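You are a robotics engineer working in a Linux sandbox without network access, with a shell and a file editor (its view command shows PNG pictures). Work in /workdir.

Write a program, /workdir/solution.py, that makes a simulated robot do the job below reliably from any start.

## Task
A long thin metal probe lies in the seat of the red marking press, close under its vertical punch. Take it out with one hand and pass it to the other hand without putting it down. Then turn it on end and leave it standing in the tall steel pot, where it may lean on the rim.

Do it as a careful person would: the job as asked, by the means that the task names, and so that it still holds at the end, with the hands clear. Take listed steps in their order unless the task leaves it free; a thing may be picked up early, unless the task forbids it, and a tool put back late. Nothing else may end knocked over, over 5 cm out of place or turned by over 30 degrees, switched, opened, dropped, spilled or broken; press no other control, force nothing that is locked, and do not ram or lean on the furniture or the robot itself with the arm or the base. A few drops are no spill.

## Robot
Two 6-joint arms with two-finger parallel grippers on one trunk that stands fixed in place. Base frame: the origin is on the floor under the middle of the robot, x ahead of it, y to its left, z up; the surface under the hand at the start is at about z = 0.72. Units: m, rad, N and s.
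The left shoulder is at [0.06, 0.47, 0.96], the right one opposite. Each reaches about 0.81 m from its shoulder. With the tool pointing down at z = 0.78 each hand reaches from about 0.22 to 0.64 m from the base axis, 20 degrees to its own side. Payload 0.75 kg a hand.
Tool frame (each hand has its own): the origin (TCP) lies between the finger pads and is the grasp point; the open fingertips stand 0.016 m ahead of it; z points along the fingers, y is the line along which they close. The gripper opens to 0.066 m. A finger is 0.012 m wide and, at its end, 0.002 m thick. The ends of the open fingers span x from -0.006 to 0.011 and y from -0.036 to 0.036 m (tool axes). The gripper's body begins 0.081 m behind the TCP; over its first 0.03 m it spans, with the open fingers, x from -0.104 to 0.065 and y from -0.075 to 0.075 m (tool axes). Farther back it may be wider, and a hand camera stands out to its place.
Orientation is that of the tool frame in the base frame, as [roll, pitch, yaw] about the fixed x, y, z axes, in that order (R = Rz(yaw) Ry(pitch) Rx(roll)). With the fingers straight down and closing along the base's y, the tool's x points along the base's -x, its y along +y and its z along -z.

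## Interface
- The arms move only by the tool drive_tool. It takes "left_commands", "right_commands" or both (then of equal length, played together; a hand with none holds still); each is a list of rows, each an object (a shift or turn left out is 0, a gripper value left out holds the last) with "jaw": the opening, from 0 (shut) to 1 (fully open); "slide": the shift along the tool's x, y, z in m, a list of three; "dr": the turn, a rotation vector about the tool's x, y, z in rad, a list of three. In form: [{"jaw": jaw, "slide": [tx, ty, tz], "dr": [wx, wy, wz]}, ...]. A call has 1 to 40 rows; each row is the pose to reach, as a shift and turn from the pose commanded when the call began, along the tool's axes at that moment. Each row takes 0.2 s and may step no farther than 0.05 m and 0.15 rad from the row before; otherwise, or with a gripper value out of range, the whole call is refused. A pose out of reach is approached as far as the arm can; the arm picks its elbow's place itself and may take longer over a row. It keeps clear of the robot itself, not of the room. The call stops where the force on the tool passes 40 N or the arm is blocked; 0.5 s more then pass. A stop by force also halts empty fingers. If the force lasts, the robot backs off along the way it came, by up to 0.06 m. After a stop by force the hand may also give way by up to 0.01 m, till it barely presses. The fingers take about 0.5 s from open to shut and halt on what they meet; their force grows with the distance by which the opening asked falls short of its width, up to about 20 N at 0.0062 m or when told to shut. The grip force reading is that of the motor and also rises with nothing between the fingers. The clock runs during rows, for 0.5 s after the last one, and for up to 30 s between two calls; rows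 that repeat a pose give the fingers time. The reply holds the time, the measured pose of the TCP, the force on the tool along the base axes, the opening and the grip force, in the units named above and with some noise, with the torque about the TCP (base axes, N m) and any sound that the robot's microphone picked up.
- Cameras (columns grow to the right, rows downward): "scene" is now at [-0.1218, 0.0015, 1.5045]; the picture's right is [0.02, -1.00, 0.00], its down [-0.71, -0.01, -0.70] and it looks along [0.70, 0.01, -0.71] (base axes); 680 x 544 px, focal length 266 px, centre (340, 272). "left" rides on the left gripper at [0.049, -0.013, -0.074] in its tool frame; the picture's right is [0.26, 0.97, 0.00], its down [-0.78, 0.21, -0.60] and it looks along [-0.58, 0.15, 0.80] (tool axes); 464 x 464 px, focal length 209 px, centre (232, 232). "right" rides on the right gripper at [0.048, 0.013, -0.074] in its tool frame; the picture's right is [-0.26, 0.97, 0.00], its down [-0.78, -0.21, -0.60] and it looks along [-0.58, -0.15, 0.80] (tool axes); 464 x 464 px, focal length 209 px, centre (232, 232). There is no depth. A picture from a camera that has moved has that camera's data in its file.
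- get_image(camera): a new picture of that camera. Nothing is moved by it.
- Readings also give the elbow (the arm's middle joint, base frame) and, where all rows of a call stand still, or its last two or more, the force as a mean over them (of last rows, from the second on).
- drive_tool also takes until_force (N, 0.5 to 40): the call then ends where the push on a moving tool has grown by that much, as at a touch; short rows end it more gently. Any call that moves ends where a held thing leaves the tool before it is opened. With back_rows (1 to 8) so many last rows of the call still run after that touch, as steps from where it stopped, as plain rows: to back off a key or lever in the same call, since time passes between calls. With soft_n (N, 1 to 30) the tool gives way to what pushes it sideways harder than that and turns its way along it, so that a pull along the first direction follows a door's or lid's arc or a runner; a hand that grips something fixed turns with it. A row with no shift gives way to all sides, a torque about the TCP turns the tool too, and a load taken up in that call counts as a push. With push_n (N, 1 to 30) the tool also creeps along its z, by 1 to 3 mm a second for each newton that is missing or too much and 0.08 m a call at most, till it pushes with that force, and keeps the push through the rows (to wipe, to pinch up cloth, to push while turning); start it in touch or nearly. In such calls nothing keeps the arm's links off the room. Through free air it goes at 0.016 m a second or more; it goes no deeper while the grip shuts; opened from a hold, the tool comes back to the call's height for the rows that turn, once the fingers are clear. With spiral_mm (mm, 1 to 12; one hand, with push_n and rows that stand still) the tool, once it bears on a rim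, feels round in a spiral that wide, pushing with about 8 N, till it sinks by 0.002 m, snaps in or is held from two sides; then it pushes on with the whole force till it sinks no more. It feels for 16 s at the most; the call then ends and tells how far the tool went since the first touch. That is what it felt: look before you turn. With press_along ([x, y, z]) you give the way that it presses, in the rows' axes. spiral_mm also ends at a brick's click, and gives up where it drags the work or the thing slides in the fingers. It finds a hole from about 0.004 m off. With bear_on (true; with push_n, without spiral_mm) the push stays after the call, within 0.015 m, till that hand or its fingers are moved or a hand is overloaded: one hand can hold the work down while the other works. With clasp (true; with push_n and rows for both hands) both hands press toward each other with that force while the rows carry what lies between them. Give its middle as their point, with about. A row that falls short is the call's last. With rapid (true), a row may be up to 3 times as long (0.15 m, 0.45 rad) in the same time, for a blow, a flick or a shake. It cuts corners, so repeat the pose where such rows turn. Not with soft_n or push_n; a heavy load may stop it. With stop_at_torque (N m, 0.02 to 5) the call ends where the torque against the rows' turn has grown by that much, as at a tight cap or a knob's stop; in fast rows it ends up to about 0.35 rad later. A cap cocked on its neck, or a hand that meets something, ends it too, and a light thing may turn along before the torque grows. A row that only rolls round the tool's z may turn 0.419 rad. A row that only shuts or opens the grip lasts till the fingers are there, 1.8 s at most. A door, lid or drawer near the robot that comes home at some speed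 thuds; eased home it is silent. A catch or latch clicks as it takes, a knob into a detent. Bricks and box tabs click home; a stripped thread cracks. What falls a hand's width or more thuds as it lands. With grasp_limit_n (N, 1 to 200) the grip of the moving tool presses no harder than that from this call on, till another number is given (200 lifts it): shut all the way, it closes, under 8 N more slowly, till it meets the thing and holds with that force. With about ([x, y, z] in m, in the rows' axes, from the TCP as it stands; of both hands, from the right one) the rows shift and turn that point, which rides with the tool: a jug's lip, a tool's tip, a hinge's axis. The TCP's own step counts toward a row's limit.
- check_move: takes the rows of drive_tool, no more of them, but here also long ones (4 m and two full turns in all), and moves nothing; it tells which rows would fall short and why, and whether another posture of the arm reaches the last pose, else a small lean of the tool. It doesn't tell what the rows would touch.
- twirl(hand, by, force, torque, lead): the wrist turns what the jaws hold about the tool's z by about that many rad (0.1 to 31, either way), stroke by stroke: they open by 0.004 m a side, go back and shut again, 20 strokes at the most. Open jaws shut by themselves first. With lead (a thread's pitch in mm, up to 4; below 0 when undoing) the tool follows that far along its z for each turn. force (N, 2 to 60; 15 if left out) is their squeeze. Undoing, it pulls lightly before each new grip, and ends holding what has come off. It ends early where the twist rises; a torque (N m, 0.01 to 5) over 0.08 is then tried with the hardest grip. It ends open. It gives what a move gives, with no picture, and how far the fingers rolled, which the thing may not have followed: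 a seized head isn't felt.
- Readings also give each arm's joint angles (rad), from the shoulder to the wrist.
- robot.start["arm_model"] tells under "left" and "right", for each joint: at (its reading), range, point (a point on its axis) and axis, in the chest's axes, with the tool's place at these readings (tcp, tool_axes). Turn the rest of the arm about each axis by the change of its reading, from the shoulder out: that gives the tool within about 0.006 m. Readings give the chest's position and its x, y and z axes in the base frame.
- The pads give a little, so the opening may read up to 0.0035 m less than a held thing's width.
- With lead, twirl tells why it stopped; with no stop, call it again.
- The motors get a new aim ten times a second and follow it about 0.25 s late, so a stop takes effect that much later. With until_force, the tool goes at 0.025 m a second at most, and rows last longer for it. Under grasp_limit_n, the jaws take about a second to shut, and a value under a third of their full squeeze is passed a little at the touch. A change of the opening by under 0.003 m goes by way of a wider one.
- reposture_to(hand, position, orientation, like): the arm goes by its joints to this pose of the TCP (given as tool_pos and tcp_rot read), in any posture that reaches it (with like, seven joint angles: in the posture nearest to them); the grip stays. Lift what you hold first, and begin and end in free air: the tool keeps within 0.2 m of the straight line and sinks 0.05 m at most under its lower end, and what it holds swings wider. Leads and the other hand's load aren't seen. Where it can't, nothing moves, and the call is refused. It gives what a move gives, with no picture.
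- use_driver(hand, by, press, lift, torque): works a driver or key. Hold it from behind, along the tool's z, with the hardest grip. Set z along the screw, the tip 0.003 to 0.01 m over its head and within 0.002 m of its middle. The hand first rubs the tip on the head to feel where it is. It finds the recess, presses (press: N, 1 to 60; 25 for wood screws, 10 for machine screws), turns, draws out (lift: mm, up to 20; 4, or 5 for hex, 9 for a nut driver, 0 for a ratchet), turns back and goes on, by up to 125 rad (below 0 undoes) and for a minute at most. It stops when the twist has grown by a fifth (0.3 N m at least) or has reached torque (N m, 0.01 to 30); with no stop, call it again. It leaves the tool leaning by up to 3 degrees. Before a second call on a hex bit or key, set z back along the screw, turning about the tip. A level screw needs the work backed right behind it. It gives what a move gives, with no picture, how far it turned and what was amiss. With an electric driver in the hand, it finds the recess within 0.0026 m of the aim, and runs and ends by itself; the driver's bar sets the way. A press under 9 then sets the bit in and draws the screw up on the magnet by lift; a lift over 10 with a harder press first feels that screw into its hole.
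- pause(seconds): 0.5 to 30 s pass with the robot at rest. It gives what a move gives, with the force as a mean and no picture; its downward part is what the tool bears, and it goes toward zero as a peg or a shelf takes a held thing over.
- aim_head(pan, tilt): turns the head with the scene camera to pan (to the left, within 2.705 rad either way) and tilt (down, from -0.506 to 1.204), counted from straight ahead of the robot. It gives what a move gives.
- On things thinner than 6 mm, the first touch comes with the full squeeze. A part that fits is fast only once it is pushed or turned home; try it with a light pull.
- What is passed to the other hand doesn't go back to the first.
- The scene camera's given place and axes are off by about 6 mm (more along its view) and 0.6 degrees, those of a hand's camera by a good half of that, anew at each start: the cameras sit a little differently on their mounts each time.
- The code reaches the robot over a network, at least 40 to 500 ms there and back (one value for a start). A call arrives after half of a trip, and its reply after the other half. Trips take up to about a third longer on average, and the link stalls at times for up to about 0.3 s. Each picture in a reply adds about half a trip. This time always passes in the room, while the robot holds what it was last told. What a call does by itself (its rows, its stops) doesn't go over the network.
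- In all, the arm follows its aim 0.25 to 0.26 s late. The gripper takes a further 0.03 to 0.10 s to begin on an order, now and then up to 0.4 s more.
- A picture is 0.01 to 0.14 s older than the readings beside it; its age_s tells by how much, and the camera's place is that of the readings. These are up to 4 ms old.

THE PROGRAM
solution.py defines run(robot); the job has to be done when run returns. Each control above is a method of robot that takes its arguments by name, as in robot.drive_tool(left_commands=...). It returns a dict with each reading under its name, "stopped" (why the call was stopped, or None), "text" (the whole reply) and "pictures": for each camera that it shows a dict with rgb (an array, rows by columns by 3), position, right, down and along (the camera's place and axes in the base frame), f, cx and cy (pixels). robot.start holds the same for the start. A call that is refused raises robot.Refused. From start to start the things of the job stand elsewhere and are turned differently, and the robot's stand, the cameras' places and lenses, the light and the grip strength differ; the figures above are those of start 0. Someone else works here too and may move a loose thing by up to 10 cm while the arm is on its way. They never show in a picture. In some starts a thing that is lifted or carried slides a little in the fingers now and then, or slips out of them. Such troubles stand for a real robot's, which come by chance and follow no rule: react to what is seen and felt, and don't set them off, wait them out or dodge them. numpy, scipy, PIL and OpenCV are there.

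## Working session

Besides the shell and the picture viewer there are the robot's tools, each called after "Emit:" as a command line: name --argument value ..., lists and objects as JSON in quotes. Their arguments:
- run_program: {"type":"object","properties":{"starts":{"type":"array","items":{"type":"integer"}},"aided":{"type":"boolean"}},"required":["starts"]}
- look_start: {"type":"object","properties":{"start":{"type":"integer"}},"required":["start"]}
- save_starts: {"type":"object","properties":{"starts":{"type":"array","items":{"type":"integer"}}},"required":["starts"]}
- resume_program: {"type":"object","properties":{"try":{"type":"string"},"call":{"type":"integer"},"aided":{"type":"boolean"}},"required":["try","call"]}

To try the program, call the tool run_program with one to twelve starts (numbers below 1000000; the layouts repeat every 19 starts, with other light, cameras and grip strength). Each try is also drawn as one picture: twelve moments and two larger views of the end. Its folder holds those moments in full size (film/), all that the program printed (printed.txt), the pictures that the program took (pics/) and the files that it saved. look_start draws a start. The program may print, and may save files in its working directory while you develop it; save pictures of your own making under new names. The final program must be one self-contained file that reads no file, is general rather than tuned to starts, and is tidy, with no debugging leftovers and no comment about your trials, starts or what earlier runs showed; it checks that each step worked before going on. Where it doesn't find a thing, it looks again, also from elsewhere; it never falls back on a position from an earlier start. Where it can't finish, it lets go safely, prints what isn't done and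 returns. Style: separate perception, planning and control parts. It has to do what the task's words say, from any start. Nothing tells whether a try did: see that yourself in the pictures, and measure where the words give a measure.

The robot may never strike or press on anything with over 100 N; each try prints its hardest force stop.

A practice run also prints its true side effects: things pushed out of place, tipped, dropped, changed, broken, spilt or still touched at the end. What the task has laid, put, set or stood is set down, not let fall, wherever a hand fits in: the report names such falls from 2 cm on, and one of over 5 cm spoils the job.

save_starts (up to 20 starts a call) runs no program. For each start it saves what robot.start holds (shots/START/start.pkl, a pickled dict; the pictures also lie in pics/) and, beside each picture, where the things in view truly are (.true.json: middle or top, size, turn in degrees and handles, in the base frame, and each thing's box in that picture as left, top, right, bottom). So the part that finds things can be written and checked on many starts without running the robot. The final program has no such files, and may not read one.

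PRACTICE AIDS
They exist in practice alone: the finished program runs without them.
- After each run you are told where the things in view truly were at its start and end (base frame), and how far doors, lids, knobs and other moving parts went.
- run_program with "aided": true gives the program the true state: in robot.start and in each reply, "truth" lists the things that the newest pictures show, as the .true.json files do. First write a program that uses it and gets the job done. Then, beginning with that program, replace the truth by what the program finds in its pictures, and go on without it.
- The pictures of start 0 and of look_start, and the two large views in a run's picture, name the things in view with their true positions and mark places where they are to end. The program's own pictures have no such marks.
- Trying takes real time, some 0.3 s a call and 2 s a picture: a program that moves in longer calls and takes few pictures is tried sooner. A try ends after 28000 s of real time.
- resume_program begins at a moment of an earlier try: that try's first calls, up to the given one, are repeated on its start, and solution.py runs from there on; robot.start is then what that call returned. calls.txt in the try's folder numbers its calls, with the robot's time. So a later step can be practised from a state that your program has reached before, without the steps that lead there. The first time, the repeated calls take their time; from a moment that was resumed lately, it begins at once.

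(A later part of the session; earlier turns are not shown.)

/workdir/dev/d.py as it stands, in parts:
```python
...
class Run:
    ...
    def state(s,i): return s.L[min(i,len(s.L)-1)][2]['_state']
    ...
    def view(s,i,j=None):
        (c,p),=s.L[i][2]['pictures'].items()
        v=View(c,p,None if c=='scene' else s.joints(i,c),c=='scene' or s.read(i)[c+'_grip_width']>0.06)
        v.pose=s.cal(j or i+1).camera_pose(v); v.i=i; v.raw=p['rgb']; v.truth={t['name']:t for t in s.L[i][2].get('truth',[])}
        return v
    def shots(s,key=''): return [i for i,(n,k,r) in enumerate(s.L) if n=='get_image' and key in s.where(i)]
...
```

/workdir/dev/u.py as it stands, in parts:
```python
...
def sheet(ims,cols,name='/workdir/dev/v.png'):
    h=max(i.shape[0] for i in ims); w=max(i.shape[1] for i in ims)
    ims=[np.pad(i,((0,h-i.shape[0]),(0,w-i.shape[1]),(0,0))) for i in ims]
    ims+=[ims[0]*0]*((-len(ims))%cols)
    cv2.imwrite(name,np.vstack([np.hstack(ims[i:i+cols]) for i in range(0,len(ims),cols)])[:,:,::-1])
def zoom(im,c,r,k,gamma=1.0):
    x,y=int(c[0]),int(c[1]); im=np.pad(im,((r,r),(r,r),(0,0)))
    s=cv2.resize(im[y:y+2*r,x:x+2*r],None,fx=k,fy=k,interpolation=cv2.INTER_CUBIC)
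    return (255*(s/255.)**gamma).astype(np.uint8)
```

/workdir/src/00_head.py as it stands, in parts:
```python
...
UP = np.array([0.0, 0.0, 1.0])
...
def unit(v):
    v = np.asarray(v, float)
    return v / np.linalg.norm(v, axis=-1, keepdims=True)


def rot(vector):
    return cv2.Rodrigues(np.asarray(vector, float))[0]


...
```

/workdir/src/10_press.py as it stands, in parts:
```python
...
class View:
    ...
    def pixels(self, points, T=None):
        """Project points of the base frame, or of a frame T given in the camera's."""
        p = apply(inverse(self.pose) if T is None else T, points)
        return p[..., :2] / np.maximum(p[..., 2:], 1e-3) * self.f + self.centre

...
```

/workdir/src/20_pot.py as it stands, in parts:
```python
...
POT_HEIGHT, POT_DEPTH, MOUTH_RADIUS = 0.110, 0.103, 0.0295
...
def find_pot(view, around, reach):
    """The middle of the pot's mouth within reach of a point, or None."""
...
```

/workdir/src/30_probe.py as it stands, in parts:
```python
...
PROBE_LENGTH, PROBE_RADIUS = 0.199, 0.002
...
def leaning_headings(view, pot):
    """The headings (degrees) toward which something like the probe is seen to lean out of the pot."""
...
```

```bash
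cd /workdir && cat src/20_pot.py src/30_probe.py
```

```text
# ---- The pot

POT_HEIGHT, POT_DEPTH, MOUTH_RADIUS = 0.110, 0.103, 0.0295


def level_grid(middle, reach, step):
    """Points of a level square about the middle, rows along y and columns along x."""
    ticks = np.arange(-reach, reach + step / 2, step)
    return middle + np.stack(np.meshgrid(ticks, ticks, [0.0]), -1)[:, :, 0]


def shade_at(view, points):
    """The logarithm of the brightness at these points, and which of them are in sight."""
    pixels = view.pixels(points)
    return np.log(sample(view.grey, pixels) + 25), view.shows(pixels) & (sample(view.hidden, pixels) == 0)


def fit_mouth(view, middle):
    """The middle of the round dark mouth near this point, and the share of its edge that is seen."""
    angles = np.linspace(0, 2 * np.pi, 72, endpoint=False)
    spokes = np.column_stack([np.cos(angles), np.sin(angles), 0 * angles])
    pixel = np.linalg.norm(middle - view.eye) / view.f
    radius, span = MOUTH_RADIUS, max(0.0015, pixel)
    for reach in (0.006, 0.003):
        radii = radius + np.arange(-reach, reach, 0.00025)
        (inner, _), (outer, seen) = (shade_at(view, middle + (radii[:, None] + side) * spokes[:, None])
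                                     for side in (-span, span))
        rise, seen = outer - inner, seen.all(1)
        good = seen & (rise.max(1) > 0.15)
        if good.sum() < 36:
            return middle, 0.0
        edge = (middle + radii[rise.argmax(1), None] * spokes)[good, :2]
        fit = least_squares(lambda c: np.linalg.norm(edge - c[:2], axis=1) - c[2], np.r_[middle[:2], radius],
                            loss="cauchy", f_scale=span / 2)
        middle, radius = np.r_[fit.x[:2], middle[2]], fit.x[2]
    on_circle = np.sum(np.abs(fit.fun) < 0.75 * span) / max(seen.sum(), 48)
    return middle, on_circle * (abs(radius - MOUTH_RADIUS) < 0.0035)


def find_pot(view, around, reach):
    """The middle of the pot's mouth within reach of a point, or None."""
    step = 0.002
    grid = level_grid(np.r_[around[:2], BENCH_Z + POT_HEIGHT], reach + 0.04, step)
    shade, seen = shade_at(view, grid)
    shade = np.where(seen, cv2.GaussianBlur(shade, (0, 0), 0.7), np.nan)
    angles = np.linspace(0, 2 * np.pi, 32, endpoint=False)
    contrast = np.zeros(shade.shape)
    for spoke in np.column_stack([np.sin(angles), np.cos(angles)]) / step:
        inner, outer = (np.roll(shade, -np.round(spoke * radius).astype(int), (0, 1))
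                        for radius in (MOUTH_RADIUS - 0.005, MOUTH_RADIUS + 0.004))
        contrast += np.nan_to_num(np.tanh((outer - inner) / 0.4)) / len(angles)
    best, found = 2.5 if view.camera == "scene" else 1.9, None
    for peak in map(tuple, np.argwhere((contrast == ndimage.maximum_filter(contrast, 15)) & (contrast > 0.5))):
        middle, roundness = fit_mouth(view, grid[peak])
        distance = np.where(np.isnan(shade), np.inf, np.linalg.norm(grid - middle, axis=-1))
        inside, outside = shade[distance < 0.025], shade[(distance > 0.034) & (distance < 0.045)]
        if roundness > 0.6 and len(inside) and len(outside):
            darkness = np.percentile(outside, 30) - np.percentile(inside, 85)
            score = contrast[peak] + roundness + np.clip(darkness, 0, 1)
            if score > best:
                best, found = score, middle
    return found


# ---- The probe. It is given by its two ends; when it is held, the one in the fingers comes first.

PROBE_LENGTH, PROBE_RADIUS = 0.199, 0.002


def thinness(shade, seen, cell):
    """Above 0 where something as thin as the probe stands out from both its sides along the rows."""
    width = 2 * round(PROBE_RADIUS / cell) - 1
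    kernel = np.ones((1, 2 * width + 3), np.uint8)
    shade = cv2.blur(shade, (1, 3))
    ridges = cv2.morphologyEx(shade, cv2.MORPH_CLOSE, kernel) - cv2.morphologyEx(shade, cv2.MORPH_OPEN, kernel)
    ridges = cv2.blur(ridges, (width, 1))
    level = max(0.045, 3.5 * np.median(ridges[seen])) if seen.any() else 1
    return np.where(seen, (ridges - level) / (ridges + level), -0.05).astype(np.float32)


class Trace:
    """A thin rod followed through a picture, from a start point to its free end."""

    STEP, CELL = 0.002, 0.0005

    def __init__(self, view, start, end, beyond, offset, slope):
        """Try all lines that pass the start within the offset and head for the end within the slope."""
        self.eye, along = view.eye, unit(end - start)
        across = unit(np.cross(along, start - view.eye))
        lengths = np.arange(0, np.linalg.norm(end - start) + beyond, self.STEP)
        half = int((offset + slope * lengths[-1] + 0.02) / self.CELL)
        sides = np.arange(-half, half + 1) * self.CELL
        shade, seen = shade_at(view, start + lengths[:, None, None] * along + sides[:, None] * across)
        score, line, last = self.best_line(thinness(shade, seen, self.CELL), offset, slope)
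        line = line + self.centring(shade, line[:last + 1])
        points = start + lengths[:, None] * along + ((line - half) * self.CELL)[:, None] * across
        facing = abs(unit(points[last] - view.eye) @ along)
        overhang = self.STEP + PROBE_RADIUS * facing / np.sqrt(1.05 - facing ** 2)
        self.ends = np.array([points[0], points[last] - overhang * unit(points[-1] - points[0])])
        self.length, self.clarity = lengths[last] - overhang, score / (last + 1)
        self.end_seen = last + 5 <= len(points) and bool(shade_at(view, points[last:last + 5])[1].all())

    def best_line(self, evidence, offset, slope):
        """The line that gathers most evidence: that sum, its column in each row, and its last row."""
        rows = np.arange(len(evidence), dtype=np.float32)[:, None]
        columns = evidence.shape[1] // 2 + np.arange(-int(offset / self.CELL), int(offset / self.CELL) + 1)
        drift = slope * len(rows) * self.STEP / self.CELL
        best = (-np.inf,)
        for shift in np.linspace(-drift, drift, 2 * int(drift / 1.5) + 3):
            places = (columns + rows * shift / len(rows)).astype(np.float32)
            sums = np.cumsum(cv2.remap(evidence, places, rows + 0 * places, cv2.INTER_LINEAR), axis=0)
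            last, column = np.unravel_index(sums.argmax(), sums.shape)
            if sums[last, column] > best[0]:
                best = sums[last, column], places[:, column], last
        return best

    def centring(self, shade, line):
        """The shift in columns that puts the line midway between the rod's two edges."""
        shifts, radius = np.arange(-3, 3.1, 0.5), PROBE_RADIUS / self.CELL
        edges = np.sqrt(np.abs(np.gradient(shade, axis=1)))
        left, right = (sample(edges, np.stack(np.broadcast_arrays(
            line[:, None] + shifts + side, np.arange(len(line))[:, None]), -1)).mean(0) for side in (-radius, radius))
        return shifts[np.argmax(left * right)]

    def is_clear(self, least_length):
        return self.clarity > 0.3 and self.length > least_length and self.end_seen

    def planes(self):
        """Normals of the plane of sight that holds the rod, and of the one across it at its end."""
        rays = self.ends - self.eye
        flat = unit(np.cross(*rays))
        return flat, unit(np.cross(flat, rays[1]))


def triangulate(traces, expected):
    """The probe that agrees with the traces toward its second end, or None if they disagree."""
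    rows, goals = [], []
    for trace in traces:
        flat, cross = trace.planes()
        for share, normal in (0.3, flat), (1.0, flat), (1.0, cross):
            rows.append(np.r_[(1 - share) * normal, share * normal])
            goals.append(normal @ trace.eye)
    trust = 0.04
    ends = np.linalg.lstsq(np.vstack([rows, trust * np.eye(6)]), np.r_[goals, trust * expected.ravel()], rcond=None)[0]
    if np.abs(np.array(rows) @ ends - goals).max() > 0.003:
        return None
    return np.array([ends[3:] + PROBE_LENGTH * unit(ends[:3] - ends[3:]), ends[3:]])


def find_seated_probe(view, press):
    """Where along the seat the probe's right end lies, or None."""
    start, end = apply(press, [(0, -0.052, 0), (0, -PROBE_LENGTH / 2, 0)])
    trace = Trace(view, start, end, beyond=0.06, offset=0.005, slope=0.08)
    return -0.052 - trace.length if trace.is_clear(0.028) else None


def find_held_probe(views, expected):
    """The probe that one hand holds out, from two pictures of the other hand, or None."""
    start = expected[0] + 0.25 * (expected[1] - expected[0])
    traces = [Trace(view, start, expected[1], beyond=0.07, offset=0.025, slope=0.4) for view in views]
    return triangulate(traces, expected) if all(trace.is_clear(0.08) for trace in traces) else None


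def find_own_probe(view, expected, pinch):
    """The probe as it has turned about the pinch of the hand that looks, or None."""
    trace = Trace(view, pinch + 0.025 * unit(expected[1] - pinch), expected[1], beyond=0.12, offset=0.005, slope=0.06)
    ray, arm = unit(trace.ends[1] - view.eye), pinch - view.eye
    room = np.sum((expected[1] - pinch) ** 2) - arm @ arm + (ray @ arm) ** 2
    if not trace.is_clear(0.05) or room < 0:
        return None
    tip = view.eye + ray * (ray @ arm + np.sqrt(room))
    return np.array([tip + PROBE_LENGTH * unit(pinch - tip), tip])


def leaning_headings(view, pot):
    """The headings (degrees) toward which something like the probe is seen to lean out of the pot."""
    def is_seen(heading):
        out = rot(UP * np.radians(heading))[:, 0] * (MOUTH_RADIUS - PROBE_RADIUS)
        along = unit(1.9 * out + UP * POT_DEPTH)
        trace = Trace(view, pot + out + 0.015 * along, pot + out + 0.075 * along, beyond=0, offset=0.002, slope=0.07)
        return trace.clarity * np.clip(trace.length / 0.05, 0, 1) > 0.42

    return set(filter(is_seen, range(0, 360, 8)))


def search_lying_probe(view, around, reach):
    """Thin straight things of the probe's length that lie alone on the bench, the likeliest first."""
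    step, found = 0.002, []
    square = level_grid(np.zeros(3), reach + PROBE_LENGTH / 2, step)
    rows = int(PROBE_LENGTH / step)
    for angle in np.radians(np.arange(0, 180, 1.5)):
        R = rot(UP * angle)
        grid = np.r_[around[:2], BENCH_Z + PROBE_RADIUS] + square @ R.T
        evidence = thinness(*shade_at(view, grid), step)
        body, stub = cv2.blur(evidence, (1, rows)), cv2.blur(evidence, (3, 15))
        beside = np.max([np.roll(body, side * gap, 1) for side in (-1, 1) for gap in range(5, 12, 2)], axis=0)
        beyond = (np.roll(stub, rows // 2 + 12, 0) + np.roll(stub, -rows // 2 - 12, 0)) / 2
        score = np.where(np.linalg.norm(square, axis=-1) < reach, body - np.maximum(beside, beyond), 0)
        peak = np.unravel_index(score.argmax(), score.shape)
        found.append((score[peak], grid[peak] + np.outer((-0.5, 0.5), R[:, 1] * PROBE_LENGTH)))
    probes = []
    for score, probe in sorted(found, key=lambda item: -item[0]):
        if score > 0.45 and all(np.linalg.norm(probe.mean(0) - other.mean(0)) > 0.05 for other in probes):
            probes.append(probe)
    return probes[:3]


def find_lying_probe(views, expected):
    """The probe at rest, from two close pictures, or None if the thing has another length."""
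    tips = []
    for ends in expected[::-1], expected:
        start = ends[0] + 0.25 * (ends[1] - ends[0])
        traces = [Trace(view, start, ends[1], beyond=0.06, offset=0.025, slope=0.15) for view in views]
        probe = triangulate(traces, ends) if all(trace.is_clear(0.1) for trace in traces) else None
        if probe is None:
            return None
        tips.append(probe[1])
    return np.array(tips) if abs(np.linalg.norm(tips[1] - tips[0]) - PROBE_LENGTH) < 0.015 else None
```

```bash
cd /workdir && cat src/40_plan.py src/50_arm.py
```

```text
# ======================================================================================
# Planning
# ======================================================================================

PINCH = np.array([0.002, 0.0, 0.005])       # where the probe is to cross the pads
FINGERTIP = np.array([-0.001, 0.0, 0.0155])
HANDOVER_SLANT, HANDOVER_OVERLAP, HANDOVER_Z = 0.3, 0.035, 0.97
TRAVEL_Z = 0.885                            # above all loose things on the bench
HAND_POINTS = np.array([(0, y, z) for y, z in ((0, 0.016), (-0.03, 0), (0.03, 0), (-0.05, -0.04), (0.05, -0.04))]
                       + [(0.075, 0, -0.06), (0, 0, -0.22)]
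                       + list(itertools.product((-0.104, -0.05, 0, 0.065), (-0.06, 0, 0.06), (-0.081, -0.12))))


def backed(T, distance, rise=0.0):
    return shifted(T, UP * rise - T[:3, 2] * distance)


def level(direction):
    return unit(direction * (1, 1, 0))


def rest_pose(kinematics, waist=None):
    """The hand drawn in, pointing down; at the arm's outer side, it leaves the bench in view."""
    if waist is None:
        waist = -0.35
    return kinematics.forward(np.array([waist, -0.35, 1.97, 0.0, 1.55, 0.0]))


class Bench:
    """The things on the bench that the hands must keep clear of."""

    def __init__(self, calibration):
        self.calibration, self.pot = calibration, None
        self.pot_in_use = False     # whether the probe may stick out of it

    @property
    def press(self):
        return self.calibration.press

    def free_spot(self, share):
        """A point of the free bench, this share of the way from the press's front to the pot."""
        front = apply(self.press, (-0.26, 0.04, 0))
        return np.r_[(front + share * (self.pot - front))[:2], BENCH_Z]

    def clearance(self, poses, hold=None):
        """The least distance of the hand, and of the probe if it holds it, from the press and the pot."""
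        shape = HAND_POINTS if hold is None else np.vstack([HAND_POINTS, np.linspace(*hold, 8)])
        points = np.vstack([apply(T, shape) for T in poses])
        width, top = (0.075, 0.08) if self.pot_in_use else (0.033, 0.0)
        pot = Block((-width, -width, -POT_HEIGHT), (width, width, top))
        near_press = apply(inverse(self.press), points)
        return min([block.distance(near_press).min() for block in RED_BLOCKS + STEEL_BLOCKS + [LEVER]]
                   + [pot.distance(points - self.pot).min()])


def plan_route(kinematics, start, goal, hold, bench):
    """Poses to swing through to the goal: straight if that is clear, else higher or drawn in."""
    shape = HAND_POINTS if hold is None else np.vstack([HAND_POINTS, hold])

    def lowest(poses):
        return min(apply(T, shape)[:, 2].min() for T in poses)

    def safety(route):
        if kinematics.ease(route[:-1] + [rest_pose(kinematics)]) < 0:
            return -1.0
        stops = [kinematics.solve(T) for T in [start] + route]
        poses = [kinematics.forward(q) for a, b in zip(stops, stops[1:]) for q in kinematics.path(a, b)]
        floor = min(TRAVEL_Z, lowest([start, goal]))
        return min(bench.clearance(poses, hold) - 0.025, lowest(poses) - floor + 0.005, 0)

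    drawn_in = [rest_pose(kinematics, kinematics.solve(T)[0]) for T in (start, goal)]
    routes = [[goal], [shifted(start, UP * 0.06), goal], [shifted(start, UP * 0.12), backed(goal, 0.04, 0.03), goal],
              [drawn_in[0], goal], drawn_in + [goal]]
    return routes[0] if safety(routes[0]) == 0 else max(routes, key=safety)


def looking_pose(mount, eye, target, roll):
    """The tool pose that puts its camera at the eye, with the target in the middle of the picture."""
    along = unit(target - eye)
    down = unit(UP - along * along[2])
    return pose(np.column_stack([np.cross(down, along), down, along]) @ rot(UP * roll), eye) @ inverse(mount)


def press_viewpoints(hand, kinematics, mount, press):
    """Poses that show the press with the wrist turned in different ways, and the fingers against the bench."""
    target = apply(press, (0.02, 0, 0.04))
    ahead = level(target - kinematics.shoulder)
    left = np.cross(UP, ahead)
    if hand == "right":
        front = apply(press, (-0.13, 0.08, -SEAT_HEIGHT))
        looks = [(front - 0.20 * ahead + 0.32 * UP, front, 0.0),
                 (target - 0.26 * ahead + 0.02 * left + 0.22 * UP, target, 0.4),
                 (target - 0.22 * ahead - 0.12 * left + 0.20 * UP, target, -0.7)]
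    else:
        looks = [(kinematics.shoulder + far * ahead + side * left + 0.13 * UP, target, roll)
                 for far, side, roll in ((0.46, -0.02, 0.6), (0.49, 0.0, -0.4), (0.51, 0.05, -1.4))]
    poses = [looking_pose(mount, *look) for look in looks]
    return [T for T in poses if kinematics.ease([T]) > 0.05]


def pointing_pose(kinematics, target, distance, swerve, tilts, bench):
    """A pose that points the fingers at the target from above, swerved to one side, or None."""
    out = rot(UP * swerve) @ level(target - kinematics.shoulder)
    for tilt in tilts:
        R = frame(np.sin(tilt) * out - np.cos(tilt) * UP, -level(target - kinematics.shoulder))
        T = backed(pose(R, target), distance)
        if kinematics.ease([T]) > 0.1 and bench.clearance([T]) > 0.025:
            return T
    return None


def pinch_pose(probe, overlap, slant, roll, pinch=PINCH):
    """The tool pose that takes the probe at the overlap from its first end.

    The probe leaves the fingers at the slant toward the camera's side; at roll 0 that is the top.
    """
    along = unit(probe[1] - probe[0])
    R = frame(along, UP) @ rot(UP * roll) @ rot((0, -slant, 0))
    return pose(R, probe[0] + overlap * along - R @ pinch)


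def hold_of(T, probe):
    """The probe in the frame of a tool that shuts on it at this pose."""
    return apply(inverse(T), probe) * (1, 0, 1)


def pinch_point(hold):
    along = unit(hold[1] - hold[0])
    return hold[0] + along * ((PINCH - hold[0]) @ along)


def placing_pose(hold, first_end, R):
    """The tool pose that puts the held probe's first end there and its length along R's z."""
    return pose(R, first_end) @ inverse(pose(frame(hold[1] - hold[0], np.cross((0, 1, 0), hold[1] - hold[0])), hold[0]))


def plan_take_out(kinematics, probe):
    """Overlap, slant and roll for the end of the probe that sticks out of the seat."""
    def score(grasp):
        T = pinch_pose(probe, *grasp)
        return min(0.15, kinematics.ease([T, backed(T, 0.1)])) + 0.05 * grasp[2] - 0.05 * abs(grasp[1] - 0.78)

    return max(itertools.product([0.016], np.radians(range(30, 60, 5)), -np.radians(range(0, 40, 5))), key=score)


def plan_pick_up(kinematics, probe, bench):
    """The lying probe with the end to take first, and the pose that takes it with the fingertips."""
    def score(option):
        _, T, slant = option
        ease = kinematics.ease([T, backed(T, 0.03, 0.17)])
        room = bench.clearance([T, shifted(T, UP * 0.08)])
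        return min(ease, 0.4) + 20 * min(ease - 0.03, 0) + 40 * min(room - 0.015, 0) - 0.2 * slant

    options = [(ends, pinch_pose(ends, overlap, slant, 0, FINGERTIP), slant) for ends in (probe, probe[::-1])
               for overlap in (0.04, 0.025, 0.055) for slant in np.radians([58, 68, 80, 95, 110, 125])]
    best = max(options, key=score)
    return best[:2] if score(best) > -0.6 else None


def plan_lay_down(kinematics, hold, bench):
    """The pose that rests the held probe's tip on the free bench, as flat as the hand allows."""
    def option(share, heading, pitch):
        along = rot(UP * heading) @ (np.cos(pitch), 0, -np.sin(pitch))
        tip = bench.free_spot(share) + level(along) * PROBE_LENGTH / 2 + UP * 0.005
        T = placing_pose(hold, tip - along * PROBE_LENGTH, frame(along, UP))
        room = min(bench.clearance([T], hold) - 0.02, apply(T, HAND_POINTS)[:, 2].min() - BENCH_Z - 0.01)
        return min(kinematics.ease([T, shifted(T, UP * 0.15)]), 0.15) + 20 * min(room, 0) - 0.2 * pitch, T

    options = itertools.product((0.2, 0.4), np.radians(range(0, 360, 30)), np.radians((5, 15, 25, 35)))
    return max((option(*choice) for choice in options), key=lambda scored: scored[0])[1]


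def plan_offer(kinematics, hold, bench):
    """The right hand's pose for the handover, over the free bench between the press and the pot."""
    def option(share, roll):
        middle = np.r_[bench.free_spot(share)[:2], HANDOVER_Z]
        probe = middle + np.outer((-0.5, 0.5), (0, PROBE_LENGTH, 0))
        T = placing_pose(hold, probe[0], frame((0, 1, 0), UP) @ rot(UP * roll))
        taking = [pinch_pose(probe[::-1], overlap, HANDOVER_SLANT, turn)
                  for overlap, turn in ((HANDOVER_OVERLAP, -0.3), (-0.05, -0.3), (-0.05, 0.5))]
        ease = min(kinematics["right"].ease([T, backed(T, 0.08)]), kinematics["left"].ease(taking))
        room = bench.clearance([T])
        return ease + min(np.linalg.norm((middle - bench.pot)[:2]), 0.22) + 10 * min(room - 0.03, 0), T

    options = itertools.product(np.linspace(0, 0.7, 8), np.radians([-15, 0, 15, 30, 50]))
    return max((option(*choice) for choice in options), key=lambda scored: scored[0])[1]


class Insertion:
    """The tool's poses that stand the held probe in the pot, its top leaning toward a heading.

    With sense 1 the camera's side of the hand faces that way too, with -1 it faces away.
    """

    def __init__(self, hold, pot, heading, sense):
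        self.hold, self.heading, self.sense = hold, heading, sense
        out = rot(UP * heading)[:, 0]
        steep, aside = np.radians(23), np.cross(UP, out)
        back = np.sin(steep) * out + np.cos(steep) * UP
        self.arrival = self.pose(pot + 0.09 * back + 0.05 * aside, steep)
        self.beside = self.pose(pot + 0.035 * back + 0.05 * aside, steep)
        self.above = self.pose(pot + 0.02 * UP, steep)
        self.descent = [self.pose(pot - depth * (UP + out * np.tan(lean) / 2), lean)
                        for depth, lean in ((0, steep), (0.04, np.radians(19)), (POT_DEPTH - 0.02, np.radians(16)))]
        self.standing = shifted(self.descent[-1], -UP * 0.02)
        self.away = backed(self.standing, 0.07, 0.04)

    def renewed(self, hold, pot):
        return Insertion(hold, pot, self.heading, self.sense)

    def pose(self, foot, lean):
        R = rot(UP * self.heading) @ rot((0, lean, 0)) @ frame(-UP, (self.sense, 0, 0))
        return placing_pose(self.hold, foot - R[:, 2] * PROBE_LENGTH, R)

    def score(self, kinematics):
        tilt = np.arccos(-self.standing[2, 2])
        ease = kinematics.ease([self.arrival, self.beside, self.above, self.standing, self.away])
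        return min(ease, 0.7) + 5 * min(ease - 0.1, 0) - 0.6 * abs(tilt - 0.65)


def plan_insertion(kinematics, hold, pot):
    options = [Insertion(hold, pot, heading, sense) for heading in np.radians(range(0, 360, 15)) for sense in (1, -1)]
    return max(options, key=lambda insertion: insertion.score(kinematics))


# ======================================================================================
# Control
# ======================================================================================

class Setback(Exception):
    """A step went wrong and may be tried again."""


class Link:
    """The robot, its latest readings, and the arms that go by them."""

    def __init__(self, robot):
        self.robot, self.readings, self.arms = robot, robot.start, []

    def call(self, control, **arguments):
        try:
            self.readings = getattr(self.robot, control)(**arguments)
        except self.robot.Refused as refusal:
            raise Setback(f"a move was refused: {refusal}")
        return self.readings.get("stopped")

    def check_grips(self):
        for arm in self.arms:
            if arm.hold is not None and not arm.feels_probe:
                arm.hold = None
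                raise Setback(f"the probe slipped out of the {arm.hand} hand")

    def picture(self, camera):
        return self.robot.get_image(camera=camera)["pictures"][camera]


class Arm:
    """Moves one hand to true poses, making up for the joints' zero errors, sag and friction."""

    FRICTION = np.array([0.002, 0.019, 0.007, 0.004, 0.004, 0.003])
    OPEN = 0.066

    def __init__(self, link, hand, calibration):
        self.link, self.hand, self.calibration = link, hand, calibration
        self.kinematics = calibration.kinematics[hand]
        self.hold = None    # the probe in the tool's frame
        self.forget_aim()
        link.arms.append(self)

    def forget_aim(self):
        self.aim, self.sense = read_pose(self.link.readings, self.hand), np.zeros(6)

    @property
    def joints(self):
        return np.array(self.link.readings[self.hand + "_joint angles"])[Kinematics.JOINTS]

    @property
    def true_joints(self):
        return self.joints + self.calibration.offsets(self.hand)

    @property
    def pose(self):
        return self.calibration.corrected(self.hand, self.joints, read_pose(self.link.readings, self.hand))

    @property
    def opening(self):
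        return self.link.readings[self.hand + "_grip_width"]

    @property
    def feels_probe(self):
        return 0.0008 < self.opening < 0.007

    def reach(self, T):
        q = self.kinematics.solve(T)
        if self.kinematics.margin(q) < -0.15:
            raise Setback(f"a pose is out of the {self.hand} arm's reach")
        return q

    def drive(self, rows, **options):
        """Play the rows and tell whether they ended early at a touch that was asked for."""
        aim = self.aim @ step_pose(np.r_[rows[-1].get("dr", (0, 0, 0)), rows[-1].get("slide", (0, 0, 0))])
        stopped = self.link.call("drive_tool", **{self.hand + "_commands": rows}, **options)
        self.aim = aim
        if stopped or "push_n" in options:
            self.forget_aim()
        self.link.check_grips()
        if stopped and "until_force" not in options:
            raise Setback(f"the {self.hand} arm was stopped: {stopped}")
        return bool(stopped)

    def follow(self, path, **options):
        """Go through a list of true joint angles, each joint led by its friction."""
        before = self.true_joints
        lead = self.reach(self.aim) - before - self.FRICTION * self.sense
        aims = [self.aim]
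        for q in path:
            moving = np.abs(q - before) > 0.002
            self.sense = np.where(moving, np.sign(q - before), self.sense)
            before = np.where(moving, q, before)
            aims += between(aims[-1], self.kinematics.forward(q + lead + self.FRICTION * self.sense), 0.045, 0.14)
        aims = aims[1:] + aims[-1:]
        for first in range(0, len(aims), 20):
            steps = [pose_step(inverse(self.aim) @ aim) for aim in aims[first:first + 20]]
            if self.drive([{"dr": step[:3].tolist(), "slide": step[3:].tolist()} for step in steps], **options):
                return True
        return False

    def swing(self, *poses):
        """Go through free air, straight by the joints."""
        path = [self.true_joints]
        for T in poses:
            path += self.kinematics.path(path[-1], self.reach(T))
        self.follow(path[1:])

    def glide(self, *poses, step=0.015, **options):
        """Go in straight lines."""
        path = [self.pose]
        for T in poses:
            path += between(path[-1], T, step, 5 * step)
        return self.follow([self.reach(T) for T in path[1:]], **options)

    def settle(self, T, point=PINCH, tolerance=0.002):
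        """Correct the pose until a point of the tool is in place, and tell how far off it stays."""
        def error():
            return apply(self.pose, point) - apply(T, point)

        for _ in range(3):
            if np.linalg.norm(error()) > tolerance:
                self.follow([self.reach(T)])
        return error()

    def open(self, width=OPEN):
        self.hold = None
        self.drive([{"jaw": width / self.OPEN}] * 2)

    def shut_on(self, probe, **options):
        hold = hold_of(self.pose, probe)
        self.drive([{"jaw": 0.0}] * 3, **options)
        if not self.feels_probe:
            raise Setback(f"the {self.hand} hand missed the probe")
        self.hold = hold

    def bear_down(self):
        """Lower the hand until it bears lightly on what is under it."""
        self.drive([{"slide": [0, 0, 0]}] * 12, push_n=2, press_along=(-self.pose[2, :3]).tolist())

    def look(self):
        fingers_open = self.opening > self.OPEN - 0.001
        view = View(self.hand, self.link.picture(self.hand), self.joints, fingers_open)
        if fingers_open:
            self.calibration.fingertips[self.hand].update(view)
        return self.calibration.placed(view)
```

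```bash
cd /workdir && cat src/60_job.py; cat dev/logger.py dev/drop.py dev/sc.py dev/d.py dev/u.py dev/t31.py dev/t28.py build.sh
```

```text
class Job:
    """The steps of the job, each checked, and what to do when one of them goes wrong."""

    HEAD_AIMS = [(0.0, 0.85), (-0.35, 0.75), (0.35, 0.75)]
    ATTEMPTS = 8

    def __init__(self, robot):
        start, hands = robot.start, ("left", "right")
        self.link = Link(robot)
        self.kinematics = {hand: Kinematics(start, hand) for hand in hands}
        mounts = {hand: inverse(read_pose(start, hand)) @ View(hand, start["pictures"][hand]).pose for hand in hands}
        self.calibration = Calibration(self.kinematics, mounts)
        self.left, self.right = (Arm(self.link, hand, self.calibration) for hand in hands)
        self.bench = Bench(self.calibration)
        self.surveyed = self.taken = self.passed = self.stands = False

    def run(self):
        for _ in range(self.ATTEMPTS):
            if attempt(self.advance):
                break
            for arm in self.left, self.right:
                attempt(self.step_back, arm)
        for arm in self.left, self.right:
            attempt(self.withdraw, arm)
        missing = [step for step, done in (("taking the probe out of the press", self.taken),
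                                           ("passing it to the other hand", self.passed),
                                           ("standing it in the pot", self.stands)) if not done]
        print(f"Not done: {', '.join(missing)}." if missing else "Done: the probe stands in the pot.")

    def advance(self):
        """Carry on with the job from wherever it has got to."""
        if not self.surveyed:
            self.survey()
        if not self.passed:
            if self.right.hold is None and not self.take_out():
                self.pick_up(self.right)
            self.hand_over()
        if self.left.hold is None:
            if self.check_standing():
                return
            self.pick_up(self.left)
        self.put_in_pot()
        if not self.check_standing():
            raise Setback("the probe is not seen standing in the pot")

    # ---- Moving and looking

    def travel(self, arm, T):
        arm.reach(T)
        arm.swing(*plan_route(arm.kinematics, arm.pose, T, arm.hold, self.bench))

    def rest(self, arm):
        if arm.hold is None and np.abs(arm.true_joints - arm.reach(rest_pose(arm.kinematics))).max() > 0.1:
            self.travel(arm, rest_pose(arm.kinematics))

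    def scene(self):
        return self.calibration.placed(View("scene", self.link.picture("scene")))

    def scenes(self):
        """Pictures of the head's camera, turned another way for each."""
        for pan, tilt in self.HEAD_AIMS:
            self.link.call("aim_head", pan=pan, tilt=tilt)
            yield self.scene()

    def looks_at(self, arm, target, distance, swerves, tilts):
        """Pictures of a hand that points at the target from several sides."""
        for swerve in swerves:
            T = pointing_pose(arm.kinematics, target, distance, swerve, tilts, self.bench)
            if T is not None:
                self.travel(arm, T)
                yield arm.look()

    def sight_press(self, view):
        fit = fit_press(self.calibration.placed(view), self.bench.press)
        if fit is not None:
            self.calibration.add(view, *fit)
            self.calibration.placed(view)
        return fit is not None

    def sight_pot(self, view):
        """Tell whether the picture shows the pot. The head's coarser sight counts only for large moves."""
        known = self.bench.pot
        pot = find_pot(view, np.array([0.55, 0.0]), 0.6) if known is None else find_pot(view, known, 0.14)
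        if pot is not None and (known is None or view.camera == "left" or np.linalg.norm(pot - known) > 0.02):
            self.bench.pot = pot
        return pot is not None

    # ---- Finding the press and the pot

    def survey(self):
        """Find both, and learn from the pictures of the press where the hands truly are."""
        for arm in self.left, self.right:
            arm.swing(rest_pose(arm.kinematics, arm.joints[0]), rest_pose(arm.kinematics))
        for view in self.scenes():
            press = search_press(view)
            if press is not None:
                self.calibration.set_press(press)
                if self.sight_press(view):
                    break
        else:
            raise Setback("the press is not found")
        if not (self.sight_pot(view) or any(map(self.sight_pot, self.scenes()))):
            raise Setback("the pot is not found")
        self.calibrate(self.left)
        self.rest(self.left)
        self.calibrate(self.right)
        self.surveyed = True

    def calibrate(self, arm):
        sighted = False
        for T in press_viewpoints(arm.hand, arm.kinematics, self.calibration.mount(arm.hand), self.bench.press):
            self.travel(arm, T)
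            sighted |= self.sight_press(arm.look())
        if arm is self.right and not sighted:
            raise Setback("the right hand does not see the press")

    # ---- Taking the probe out

    def take_out(self):
        """Take the probe from the seat by its right end; False if it does not lie there."""
        def probe(end=-PROBE_LENGTH / 2):
            return apply(self.bench.press, [(0, end, 0), (0, end + PROBE_LENGTH, 0)])

        arm = self.right
        grasp = plan_take_out(arm.kinematics, probe())
        self.travel(arm, backed(pinch_pose(probe(), *grasp), 0.10, 0.08))
        self.sight_press(arm.look())
        for back, rise in (0.08, 0.02), (0.05, 0.04):
            arm.glide(backed(pinch_pose(probe(), *grasp), back, rise))
            view = arm.look()
            self.sight_press(view)
            end = find_seated_probe(view, self.bench.press)
            if end is not None:
                break
        else:
            arm.glide(backed(arm.pose, 0.05, 0.08))
            return False
        T = pinch_pose(probe(min(end, -0.095)), *grasp)
        arm.open(0.022)
        arm.glide(backed(T, 0.03))
        arm.settle(backed(T, 0.03), tolerance=0.004)
        arm.glide(T, step=0.008)
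        if arm.settle(T, tolerance=0.0025) @ T[:3, 2] < -0.0015:      # held up by the press
            arm.glide(backed(arm.pose, 0.004))
        arm.shut_on(probe(end))
        lifted, (back, left) = shifted(T, UP * 0.017), self.bench.press[:3, :2].T
        arm.glide(lifted, step=0.006)
        arm.settle(lifted, arm.hold.mean(0), 0.005)
        arm.glide(shifted(lifted, -0.05 * back - 0.015 * left), step=0.01)
        self.taken = True
        arm.glide(shifted(lifted, -0.14 * back - 0.015 * left + 0.14 * UP), step=0.025)
        return True

    # ---- Passing it on

    def hand_over(self):
        def held():
            return apply(right.pose, right.hold)[::-1]

        left, right = self.left, self.right
        roll = self.offer()
        left.glide(*(pinch_pose(held(), overlap, HANDOVER_SLANT, roll) for overlap in (-0.02, HANDOVER_OVERLAP)))
        left.settle(pinch_pose(held(), HANDOVER_OVERLAP, HANDOVER_SLANT, roll))
        left.shut_on(held())
        right.open()
        self.passed = True
        right.glide(backed(right.pose, 0.07, 0.01))
        self.rest(right)
        self.check_hold(left.look())

    def offer(self):
        """Hold the probe out and measure it with the left camera; tells the left hand's roll."""
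        left, right = self.left, self.right
        for rolls in (0.5, -0.3), (0.7, -0.1), (0.2, -0.6), (0.5, -0.3):
            self.travel(right, plan_offer(self.kinematics, right.hold, self.bench))
            views = []
            for roll in rolls:
                self.travel(left, pinch_pose(apply(right.pose, right.hold)[::-1], -0.05, HANDOVER_SLANT, roll))
                views.append(left.look())
            expected = apply(right.pose, right.hold)
            probe = find_held_probe(views, expected)
            if probe is not None:
                right.hold = apply(inverse(right.pose), probe)
                if np.linalg.norm(probe[1] - expected[1]) < 0.03:
                    return rolls[-1]
            left.glide(backed(left.pose, 0.04))
        raise Setback("the left hand does not see the probe")

    def check_hold(self, view):
        """Follow the probe if it has turned in the left hand's fingers."""
        arm = self.left
        probe = find_own_probe(view, apply(arm.pose, arm.hold), apply(arm.pose, pinch_point(arm.hold)))
        if probe is not None:
            arm.hold = apply(inverse(arm.pose), probe)

    # ---- Standing it in the pot

    def track_pot(self):
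        """Look at the held probe and the pot, and tell how far the pot is from where it was."""
        arm, before = self.left, self.bench.pot
        start, view = arm.pose, arm.look()
        self.check_hold(view)
        if not (self.sight_pot(view) or self.sight_pot(self.scene())):
            for shift in (0, 0.12, 0.05), (-0.1, 0, 0.05), (0, -0.12, 0.05), (0.1, 0, 0.05):
                if arm.kinematics.ease([shifted(start, shift)]) > 0:
                    self.travel(arm, shifted(start, shift))
                    if self.sight_pot(arm.look()) or any(map(self.sight_pot, self.scenes())):
                        break
            else:
                raise Setback("the pot is not found")
            self.travel(arm, start)
        return np.linalg.norm(self.bench.pot - before)

    def put_in_pot(self):
        arm, bench = self.left, self.bench
        plan = self.bring_over_pot()
        aimed_at = bench.pot
        arm.glide(*plan.descent[:2], step=0.01)
        if not self.sight_pot(arm.look()):
            self.sight_pot(self.scene())
        if np.linalg.norm(bench.pot - aimed_at) > 0.015:
            raise Setback("the pot has moved")
        bench.pot_in_use = True
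        arm.glide(plan.descent[2], step=0.01)
        arm.glide(plan.standing, step=0.005)
        arm.open()
        arm.glide(backed(arm.pose, 0.04), plan.away)

    def bring_over_pot(self):
        """Turn the probe on end with its foot over the pot's mouth; tells the plan that follows."""
        arm, bench, plan = self.left, self.bench, None
        bench.pot_in_use = False
        for _ in range(6):
            if plan is None:
                plan = plan_insertion(arm.kinematics, arm.hold, bench.pot)
                self.travel(arm, plan.arrival)
            arm.glide(plan.beside)
            if self.track_pot() > 0.03:
                arm.glide(plan.arrival)
                plan = None
                continue
            plan = plan.renewed(arm.hold, bench.pot)
            arm.glide(plan.above)
            arm.settle(plan.above, arm.hold[1], 0.004)
            self.track_pot()
            plan = plan.renewed(arm.hold, bench.pot)
            if np.linalg.norm(apply(arm.pose, arm.hold[1]) - apply(plan.above, arm.hold[1])) < 0.012:
                return plan
        raise Setback("the probe cannot be brought over the pot")

    def check_standing(self):
        """Whether two pictures from different sides agree that the probe leans out of the pot."""
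        bench, headings = self.bench, set()
        bench.pot_in_use = True
        self.rest(self.right)
        for view in self.looks_at(self.left, bench.pot + UP * 0.02, 0.21, (-0.9, 0, 0.9, 0.45, -0.45), (0.8, 0.6, 0.4)):
            seen = leaning_headings(view, bench.pot) if self.sight_pot(view) else set()
            self.stands = bool(headings & seen)
            if self.stands:
                break
            headings |= seen
        return self.stands

    # ---- When the probe has fallen

    def pick_up(self, arm):
        """Find the probe on the bench and take it by one end with the fingertips."""
        probe = self.find_fallen(arm)
        self.bench.pot_in_use = False
        plan = plan_pick_up(arm.kinematics, probe, self.bench)
        if plan is None:
            raise Setback(f"the {arm.hand} hand cannot get at the probe")
        probe, T = plan
        self.travel(arm, backed(T, 0.03, 0.17))
        arm.open(0.028)
        arm.glide(shifted(T, UP * 0.06), shifted(T, UP * 0.012))
        arm.settle(shifted(T, UP * 0.012), FINGERTIP, 0.003)
        arm.bear_down()
        arm.shut_on(probe + UP * (arm.pose[2, 3] - T[2, 3] + 0.0015))
        self.taken = True
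        arm.glide(shifted(arm.pose, UP * 0.04), backed(T, 0.0, 0.19), step=0.012)

    def find_fallen(self, arm):
        def overviews():
            yield self.scene(), middle, 0.45
            for share in 0.0, 1.0:
                spot = middle + (share - 0.5) * 0.6 * (self.bench.pot - self.bench.press[:3, 3]) * (1, 1, 0)
                for view in self.looks_at(arm, spot, 0.3, [0.0], (0.1, 0.4, 0.7)):
                    yield view, spot, 0.3

        self.rest(self.left)
        self.rest(self.right)
        middle = np.r_[(apply(self.bench.press, (-0.1, 0, 0)) + self.bench.pot)[:2] / 2, BENCH_Z]
        for overview in overviews():
            for guess in search_lying_probe(*overview):
                views = list(self.looks_at(arm, guess.mean(0), 0.22, (-0.9, 0.9), (0.35, 0.55, 0.75)))
                probe = find_lying_probe(views, guess) if len(views) == 2 else None
                if probe is not None:
                    return probe
        raise Setback("the probe is not found")

    # ---- Backing off

    def step_back(self, arm):
        """Draw a hand back from whatever it is at."""
        if arm.hold is not None and self.taken:
            rise = TRAVEL_Z - apply(arm.pose, arm.hold)[:, 2].min()
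            if rise > 0:
                arm.glide(shifted(arm.pose, UP * rise))
            return
        if arm.opening < 0.02:
            arm.open(0.022)
        if arm.pose[2, 3] < 1.0:
            arm.glide(backed(arm.pose, 0.07, 0.03))
        arm.open()

    def withdraw(self, arm):
        """Lay down what the hand still holds, and take it clear of the bench."""
        if arm.hold is not None:
            T = plan_lay_down(arm.kinematics, arm.hold, self.bench)
            self.travel(arm, shifted(T, UP * 0.15))
            arm.glide(T)
            arm.open()
            arm.glide(backed(T, 0.03, 0.15))
        if self.bench.pot is not None:
            self.rest(arm)


def attempt(step, *arguments):
    """Run a step and tell whether it went through."""
    try:
        step(*arguments)
    except Setback as setback:
        print(f"Setback: {setback}.")
        return False
    return True


def run(robot):
    Job(robot).run()


# ---- development only
import pickle as _pickle, copy as _copy
_run = run
_JOB = []
_init = Job.__init__
def _init2(s, robot):
    _init(s, robot); _JOB.append(s)
Job.__init__ = _init2
import traceback as _tb
def _state():
    if not _JOB: return None
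    j = _JOB[0]
    return _copy.deepcopy(dict(values=j.calibration.values, pot=j.bench.pot, lh=j.left.hold, rh=j.right.hold,
        where=[f.name for f in _tb.extract_stack() if f.name in vars(Job) or f.name in vars(Arm)]))
class _Logged:
    def __init__(s, robot):
        s._r = robot; s.start = robot.start; s.Refused = robot.Refused; s.log = [('start', {}, robot.start)]
    def __getattr__(s, name):
        f = getattr(s._r, name)
        def call(**kw):
            st = _state()
            r = f(**kw); r['_state'] = st; s.log.append((name, kw, r))
            if r.get('stopped'): print('   [stopped]', len(s.log)-1, r.get('time'), r['stopped'])
            return r
        return call
def run(robot):
    L = _Logged(robot)
    try:
        _run(L)
    finally:
        _pickle.dump(L.log, open('log.pkl', 'wb'))


# ---- development only: staged troubles
import os as _os
_SCEN = {}
def _stage(robot):
    k = int(abs(robot.start['left_tool_pos'][0] * 1e4) + abs(robot.start['right_tool_pos'][1] * 1e4))
    return SCENARIOS[k % len(SCENARIOS)]
_follow = Arm.follow
def _follow2(arm, path, **o):
    job = _JOB[0]
    if 's' not in _SCEN:
        _SCEN['s'] = _stage(job.link.robot); _SCEN['n'] = 0; print('STAGED', _SCEN['s'])
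    hand, where, count, share = _SCEN['s']
    names = [f.name for f in _tb.extract_stack()]
    if hand == 'pot':
        if where in names and _SCEN['n'] == 0:
            _SCEN['n'] = 1; job.bench.pot = job.bench.pot + 0.1 * np.array([np.cos(share), np.sin(share), 0])
    elif arm.hand == hand and arm.hold is not None and where in names:
        _SCEN['n'] += 1
        if _SCEN['n'] == count:
            cut = max(1, int(len(path) * share))
            _follow(arm, path[:cut], **o)
            arm.link.call('drive_tool', **{hand + '_commands': [{'jaw': 0.12}] * 4 + [{'jaw': 0.0}] * 3})
            return _follow(arm, path[cut:] or path[-1:], **o)
    return _follow(arm, path, **o)
Arm.follow = _follow2
SCENARIOS = [('right','offer',1,0.3),('right','offer',1,1.0),('left','bring_over_pot',1,0.1),('left','bring_over_pot',1,0.6),('left','bring_over_pot',2,0.9),('right','take_out',3,0.5)]
# views and states of a logged run
import sys,pickle,os
exec(''.join(open('/workdir/src/'+f).read() for f in sorted(os.listdir('/workdir/src')) if f[:2] in ('00','10','20','30','40')))
from u import *
np.set_printoptions(linewidth=220,suppress=True,precision=3)
class Run:
    def __init__(s,run):
        s.L=L=load(run+'/'); st=L[0][2]; s.name=run
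        s.K={h:Kinematics(st,h) for h in('left','right')}
        s.M={h:inverse(read_pose(st,h))@View(h,st['pictures'][h]).pose for h in s.K}
    def cal(s,i):
        C=Calibration(s.K,s.M); C.values=s.L[min(i,len(s.L)-1)][2]['_state']['values']; return C
    def read(s,i):
        while 'left_tool_pos' not in s.L[i][2]: i-=1
        return s.L[i][2]
    def state(s,i): return s.L[min(i,len(s.L)-1)][2]['_state']
    def where(s,i): return '/'.join(w for w in s.state(i)['where'] if w not in('run','advance','drive','follow','__init__'))
    def joints(s,i,h): return np.array(s.read(i)[h+'_joint angles'])[Kinematics.JOINTS]
    def tool(s,i,h,j=None): return s.cal(j or i+1).corrected(h,s.joints(i,h),read_pose(s.read(i),h))
    def view(s,i,j=None):
        (c,p),=s.L[i][2]['pictures'].items()
        v=View(c,p,None if c=='scene' else s.joints(i,c),c=='scene' or s.read(i)[c+'_grip_width']>0.06)
        v.pose=s.cal(j or i+1).camera_pose(v); v.i=i; v.raw=p['rgb']; v.truth={t['name']:t for t in s.L[i][2].get('truth',[])}
        return v
    def shots(s,key=''): return [i for i,(n,k,r) in enumerate(s.L) if n=='get_image' and key in s.where(i)]
    def truth(s,name):
        return [(i,t) for i,(n,k,r) in enumerate(s.L) for t in r.get('truth',[]) if t['name']==name]
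def runs(*pre): return [Run(d) for d in sorted(os.listdir('/workdir/runs'),key=lambda d:(d[:3],int(d.split('start')[1].split('_')[0]))) if d[:3] in pre]
import pickle,numpy as np,cv2,glob,json
def load(run):
    return pickle.load(open(glob.glob(f'/workdir/runs/{run.rstrip("/")}{"" if run.endswith("/") else "*"}/log.pkl')[0],'rb'))
def pics(log,cam=None):
    out=[]
    for i,(n,kw,r) in enumerate(log):
        for c,p in (r.get('pictures') or {}).items():
            if cam in (None,c): out.append((i,c,p,r))
    return out
def proj(p,X):
    X=np.atleast_2d(X)-p['position']
    z=X@p['along']
    return np.stack([p['cx']+p['f']*(X@p['right'])/z,p['cy']+p['f']*(X@p['down'])/z],-1)
def sheet(ims,cols,name='/workdir/dev/v.png'):
    h=max(i.shape[0] for i in ims); w=max(i.shape[1] for i in ims)
    ims=[np.pad(i,((0,h-i.shape[0]),(0,w-i.shape[1]),(0,0))) for i in ims]
    ims+=[ims[0]*0]*((-len(ims))%cols)
    cv2.imwrite(name,np.vstack([np.hstack(ims[i:i+cols]) for i in range(0,len(ims),cols)])[:,:,::-1])
def zoom(im,c,r,k,gamma=1.0):
    x,y=int(c[0]),int(c[1]); im=np.pad(im,((r,r),(r,r),(0,0)))
    s=cv2.resize(im[y:y+2*r,x:x+2*r],None,fx=k,fy=k,interpolation=cv2.INTER_CUBIC)
    return (255*(s/255.)**gamma).astype(np.uint8)
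from d import *
def true_probe(t):
    a=np.radians(t['yaw']); d=np.array([np.cos(a),np.sin(a),0]); return np.array(t['centre'])+np.outer((-.5,.5),d*0.199)
if __name__=='__main__':
  ims=[]
  R=Run('010_start0')
  for i in R.shots('check_standing'):
    v=R.view(i); pot=find_pot(v,R.state(i)['pot'],0.1); print(i,pot,sorted(leaning_headings(v,pot))); ims.append(v.raw)
  ims+=[ims[0]*0]*(4-len(ims))
  for name in '010_start4','010_start6':
    R=Run(name); S=R.shots('find_fallen'); print(name,[(i,R.where(i).split('/')[2:-1],list(R.L[i][2]['pictures'])) for i in S[:14]])
    for i in S[:4]:
        v=R.view(i); im=v.raw.copy(); t=[t for j,t in R.truth('metal probe') if j>=i][0]; print(i,t['centre'],t['yaw'])
        for p in v.pixels(true_probe(t)): cv2.circle(im,tuple(p.round().astype(int).tolist()),6,(0,255,0),1)
        if v.camera=='scene': c=v.pixels(np.array(t['centre'])); im=zoom(im,c,116,2)
        ims.append(im)
  sheet(ims,4)
from d import *
for R in runs(*sys.argv[1:]):
    S=R.shots('check_standing'); 
    if not S: continue
    t=R.truth('metal probe')[-1][1]; p=R.truth('steel pot')[-1][1]; d=np.array(t['centre'])-p['centre']; hd=np.degrees(np.arctan2(d[1],d[0]))%360
    H=np.arange(0,360,8); far=np.abs((H-hd+180)%360-180)>45; near=np.abs((H-hd+180)%360-180)<15; E=[]; out=[]
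    for i in S:
        v=R.view(i); pot=find_pot(v,R.state(i)['pot'],0.05)
        out.append('-' if pot is None else str(((pot-p['centre'])[:2]*1e3).round().astype(int)))
        E.append(standing_evidence(v,R.state(i)['pot'] if pot is None else pot))
    E=np.array(E); sec=np.sort(E,0)[-2]
    D=[i for i in R.shots() if R.where(i)=='put_in_pot/look']; dd=[]
    for i in D:
        pot=find_pot(R.view(i),R.state(i)['pot'],0.05); dd.append('-' if pot is None else str(((pot-R.state(i)['pot'])[:2]*1e3).round().astype(int)))
    print(R.name,f'{hd:.0f}',*out,'true',E[:,near].max(1).round(2),'false',E[:,far].max(1).round(2),f'2nd {sec[near].max():.2f} {sec[far].max():.2f} mean {E.mean(0)[near].max():.2f} {E.mean(0)[far].max():.2f}',*dd)
#!/bin/sh
cd /workdir && cat src/*.py "$@" > solution.py && python -c "import solution"
```

```bash
cd /workdir/dev && cat > t32.py <<'EOF'
from d import *
R=Run('010_start0'); ims=[]
for i in R.shots('check_standing'):
    v=R.view(i); pot=find_pot(v,R.state(i)['pot'],0.1); H=sorted(leaning_headings(v,pot)); print(i,pot,H)
    c=v.pixels(pot); k=3; im=zoom(v.raw,c,110,k).copy()
    for h in H:
        out = rot(UP * np.radians(h))[:, 0] * (MOUTH_RADIUS - PROBE_RADIUS)
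        along = unit(1.9 * out + UP * POT_DEPTH)
        for p in v.pixels(np.array([pot + out + 0.015 * along, pot + out + 0.075 * along])):
            q=(p-c.astype(int)+110+.5)*k; cv2.circle(im,tuple(q.round().astype(int).tolist()),4,(0,255,0),1)
    ims.append(im)
sheet(ims,2)
EOF
python t32.py
```

```text
54 [0.473 0.113 0.83 ] [112, 120, 128]
56 [0.472 0.11  0.83 ] [120]
```

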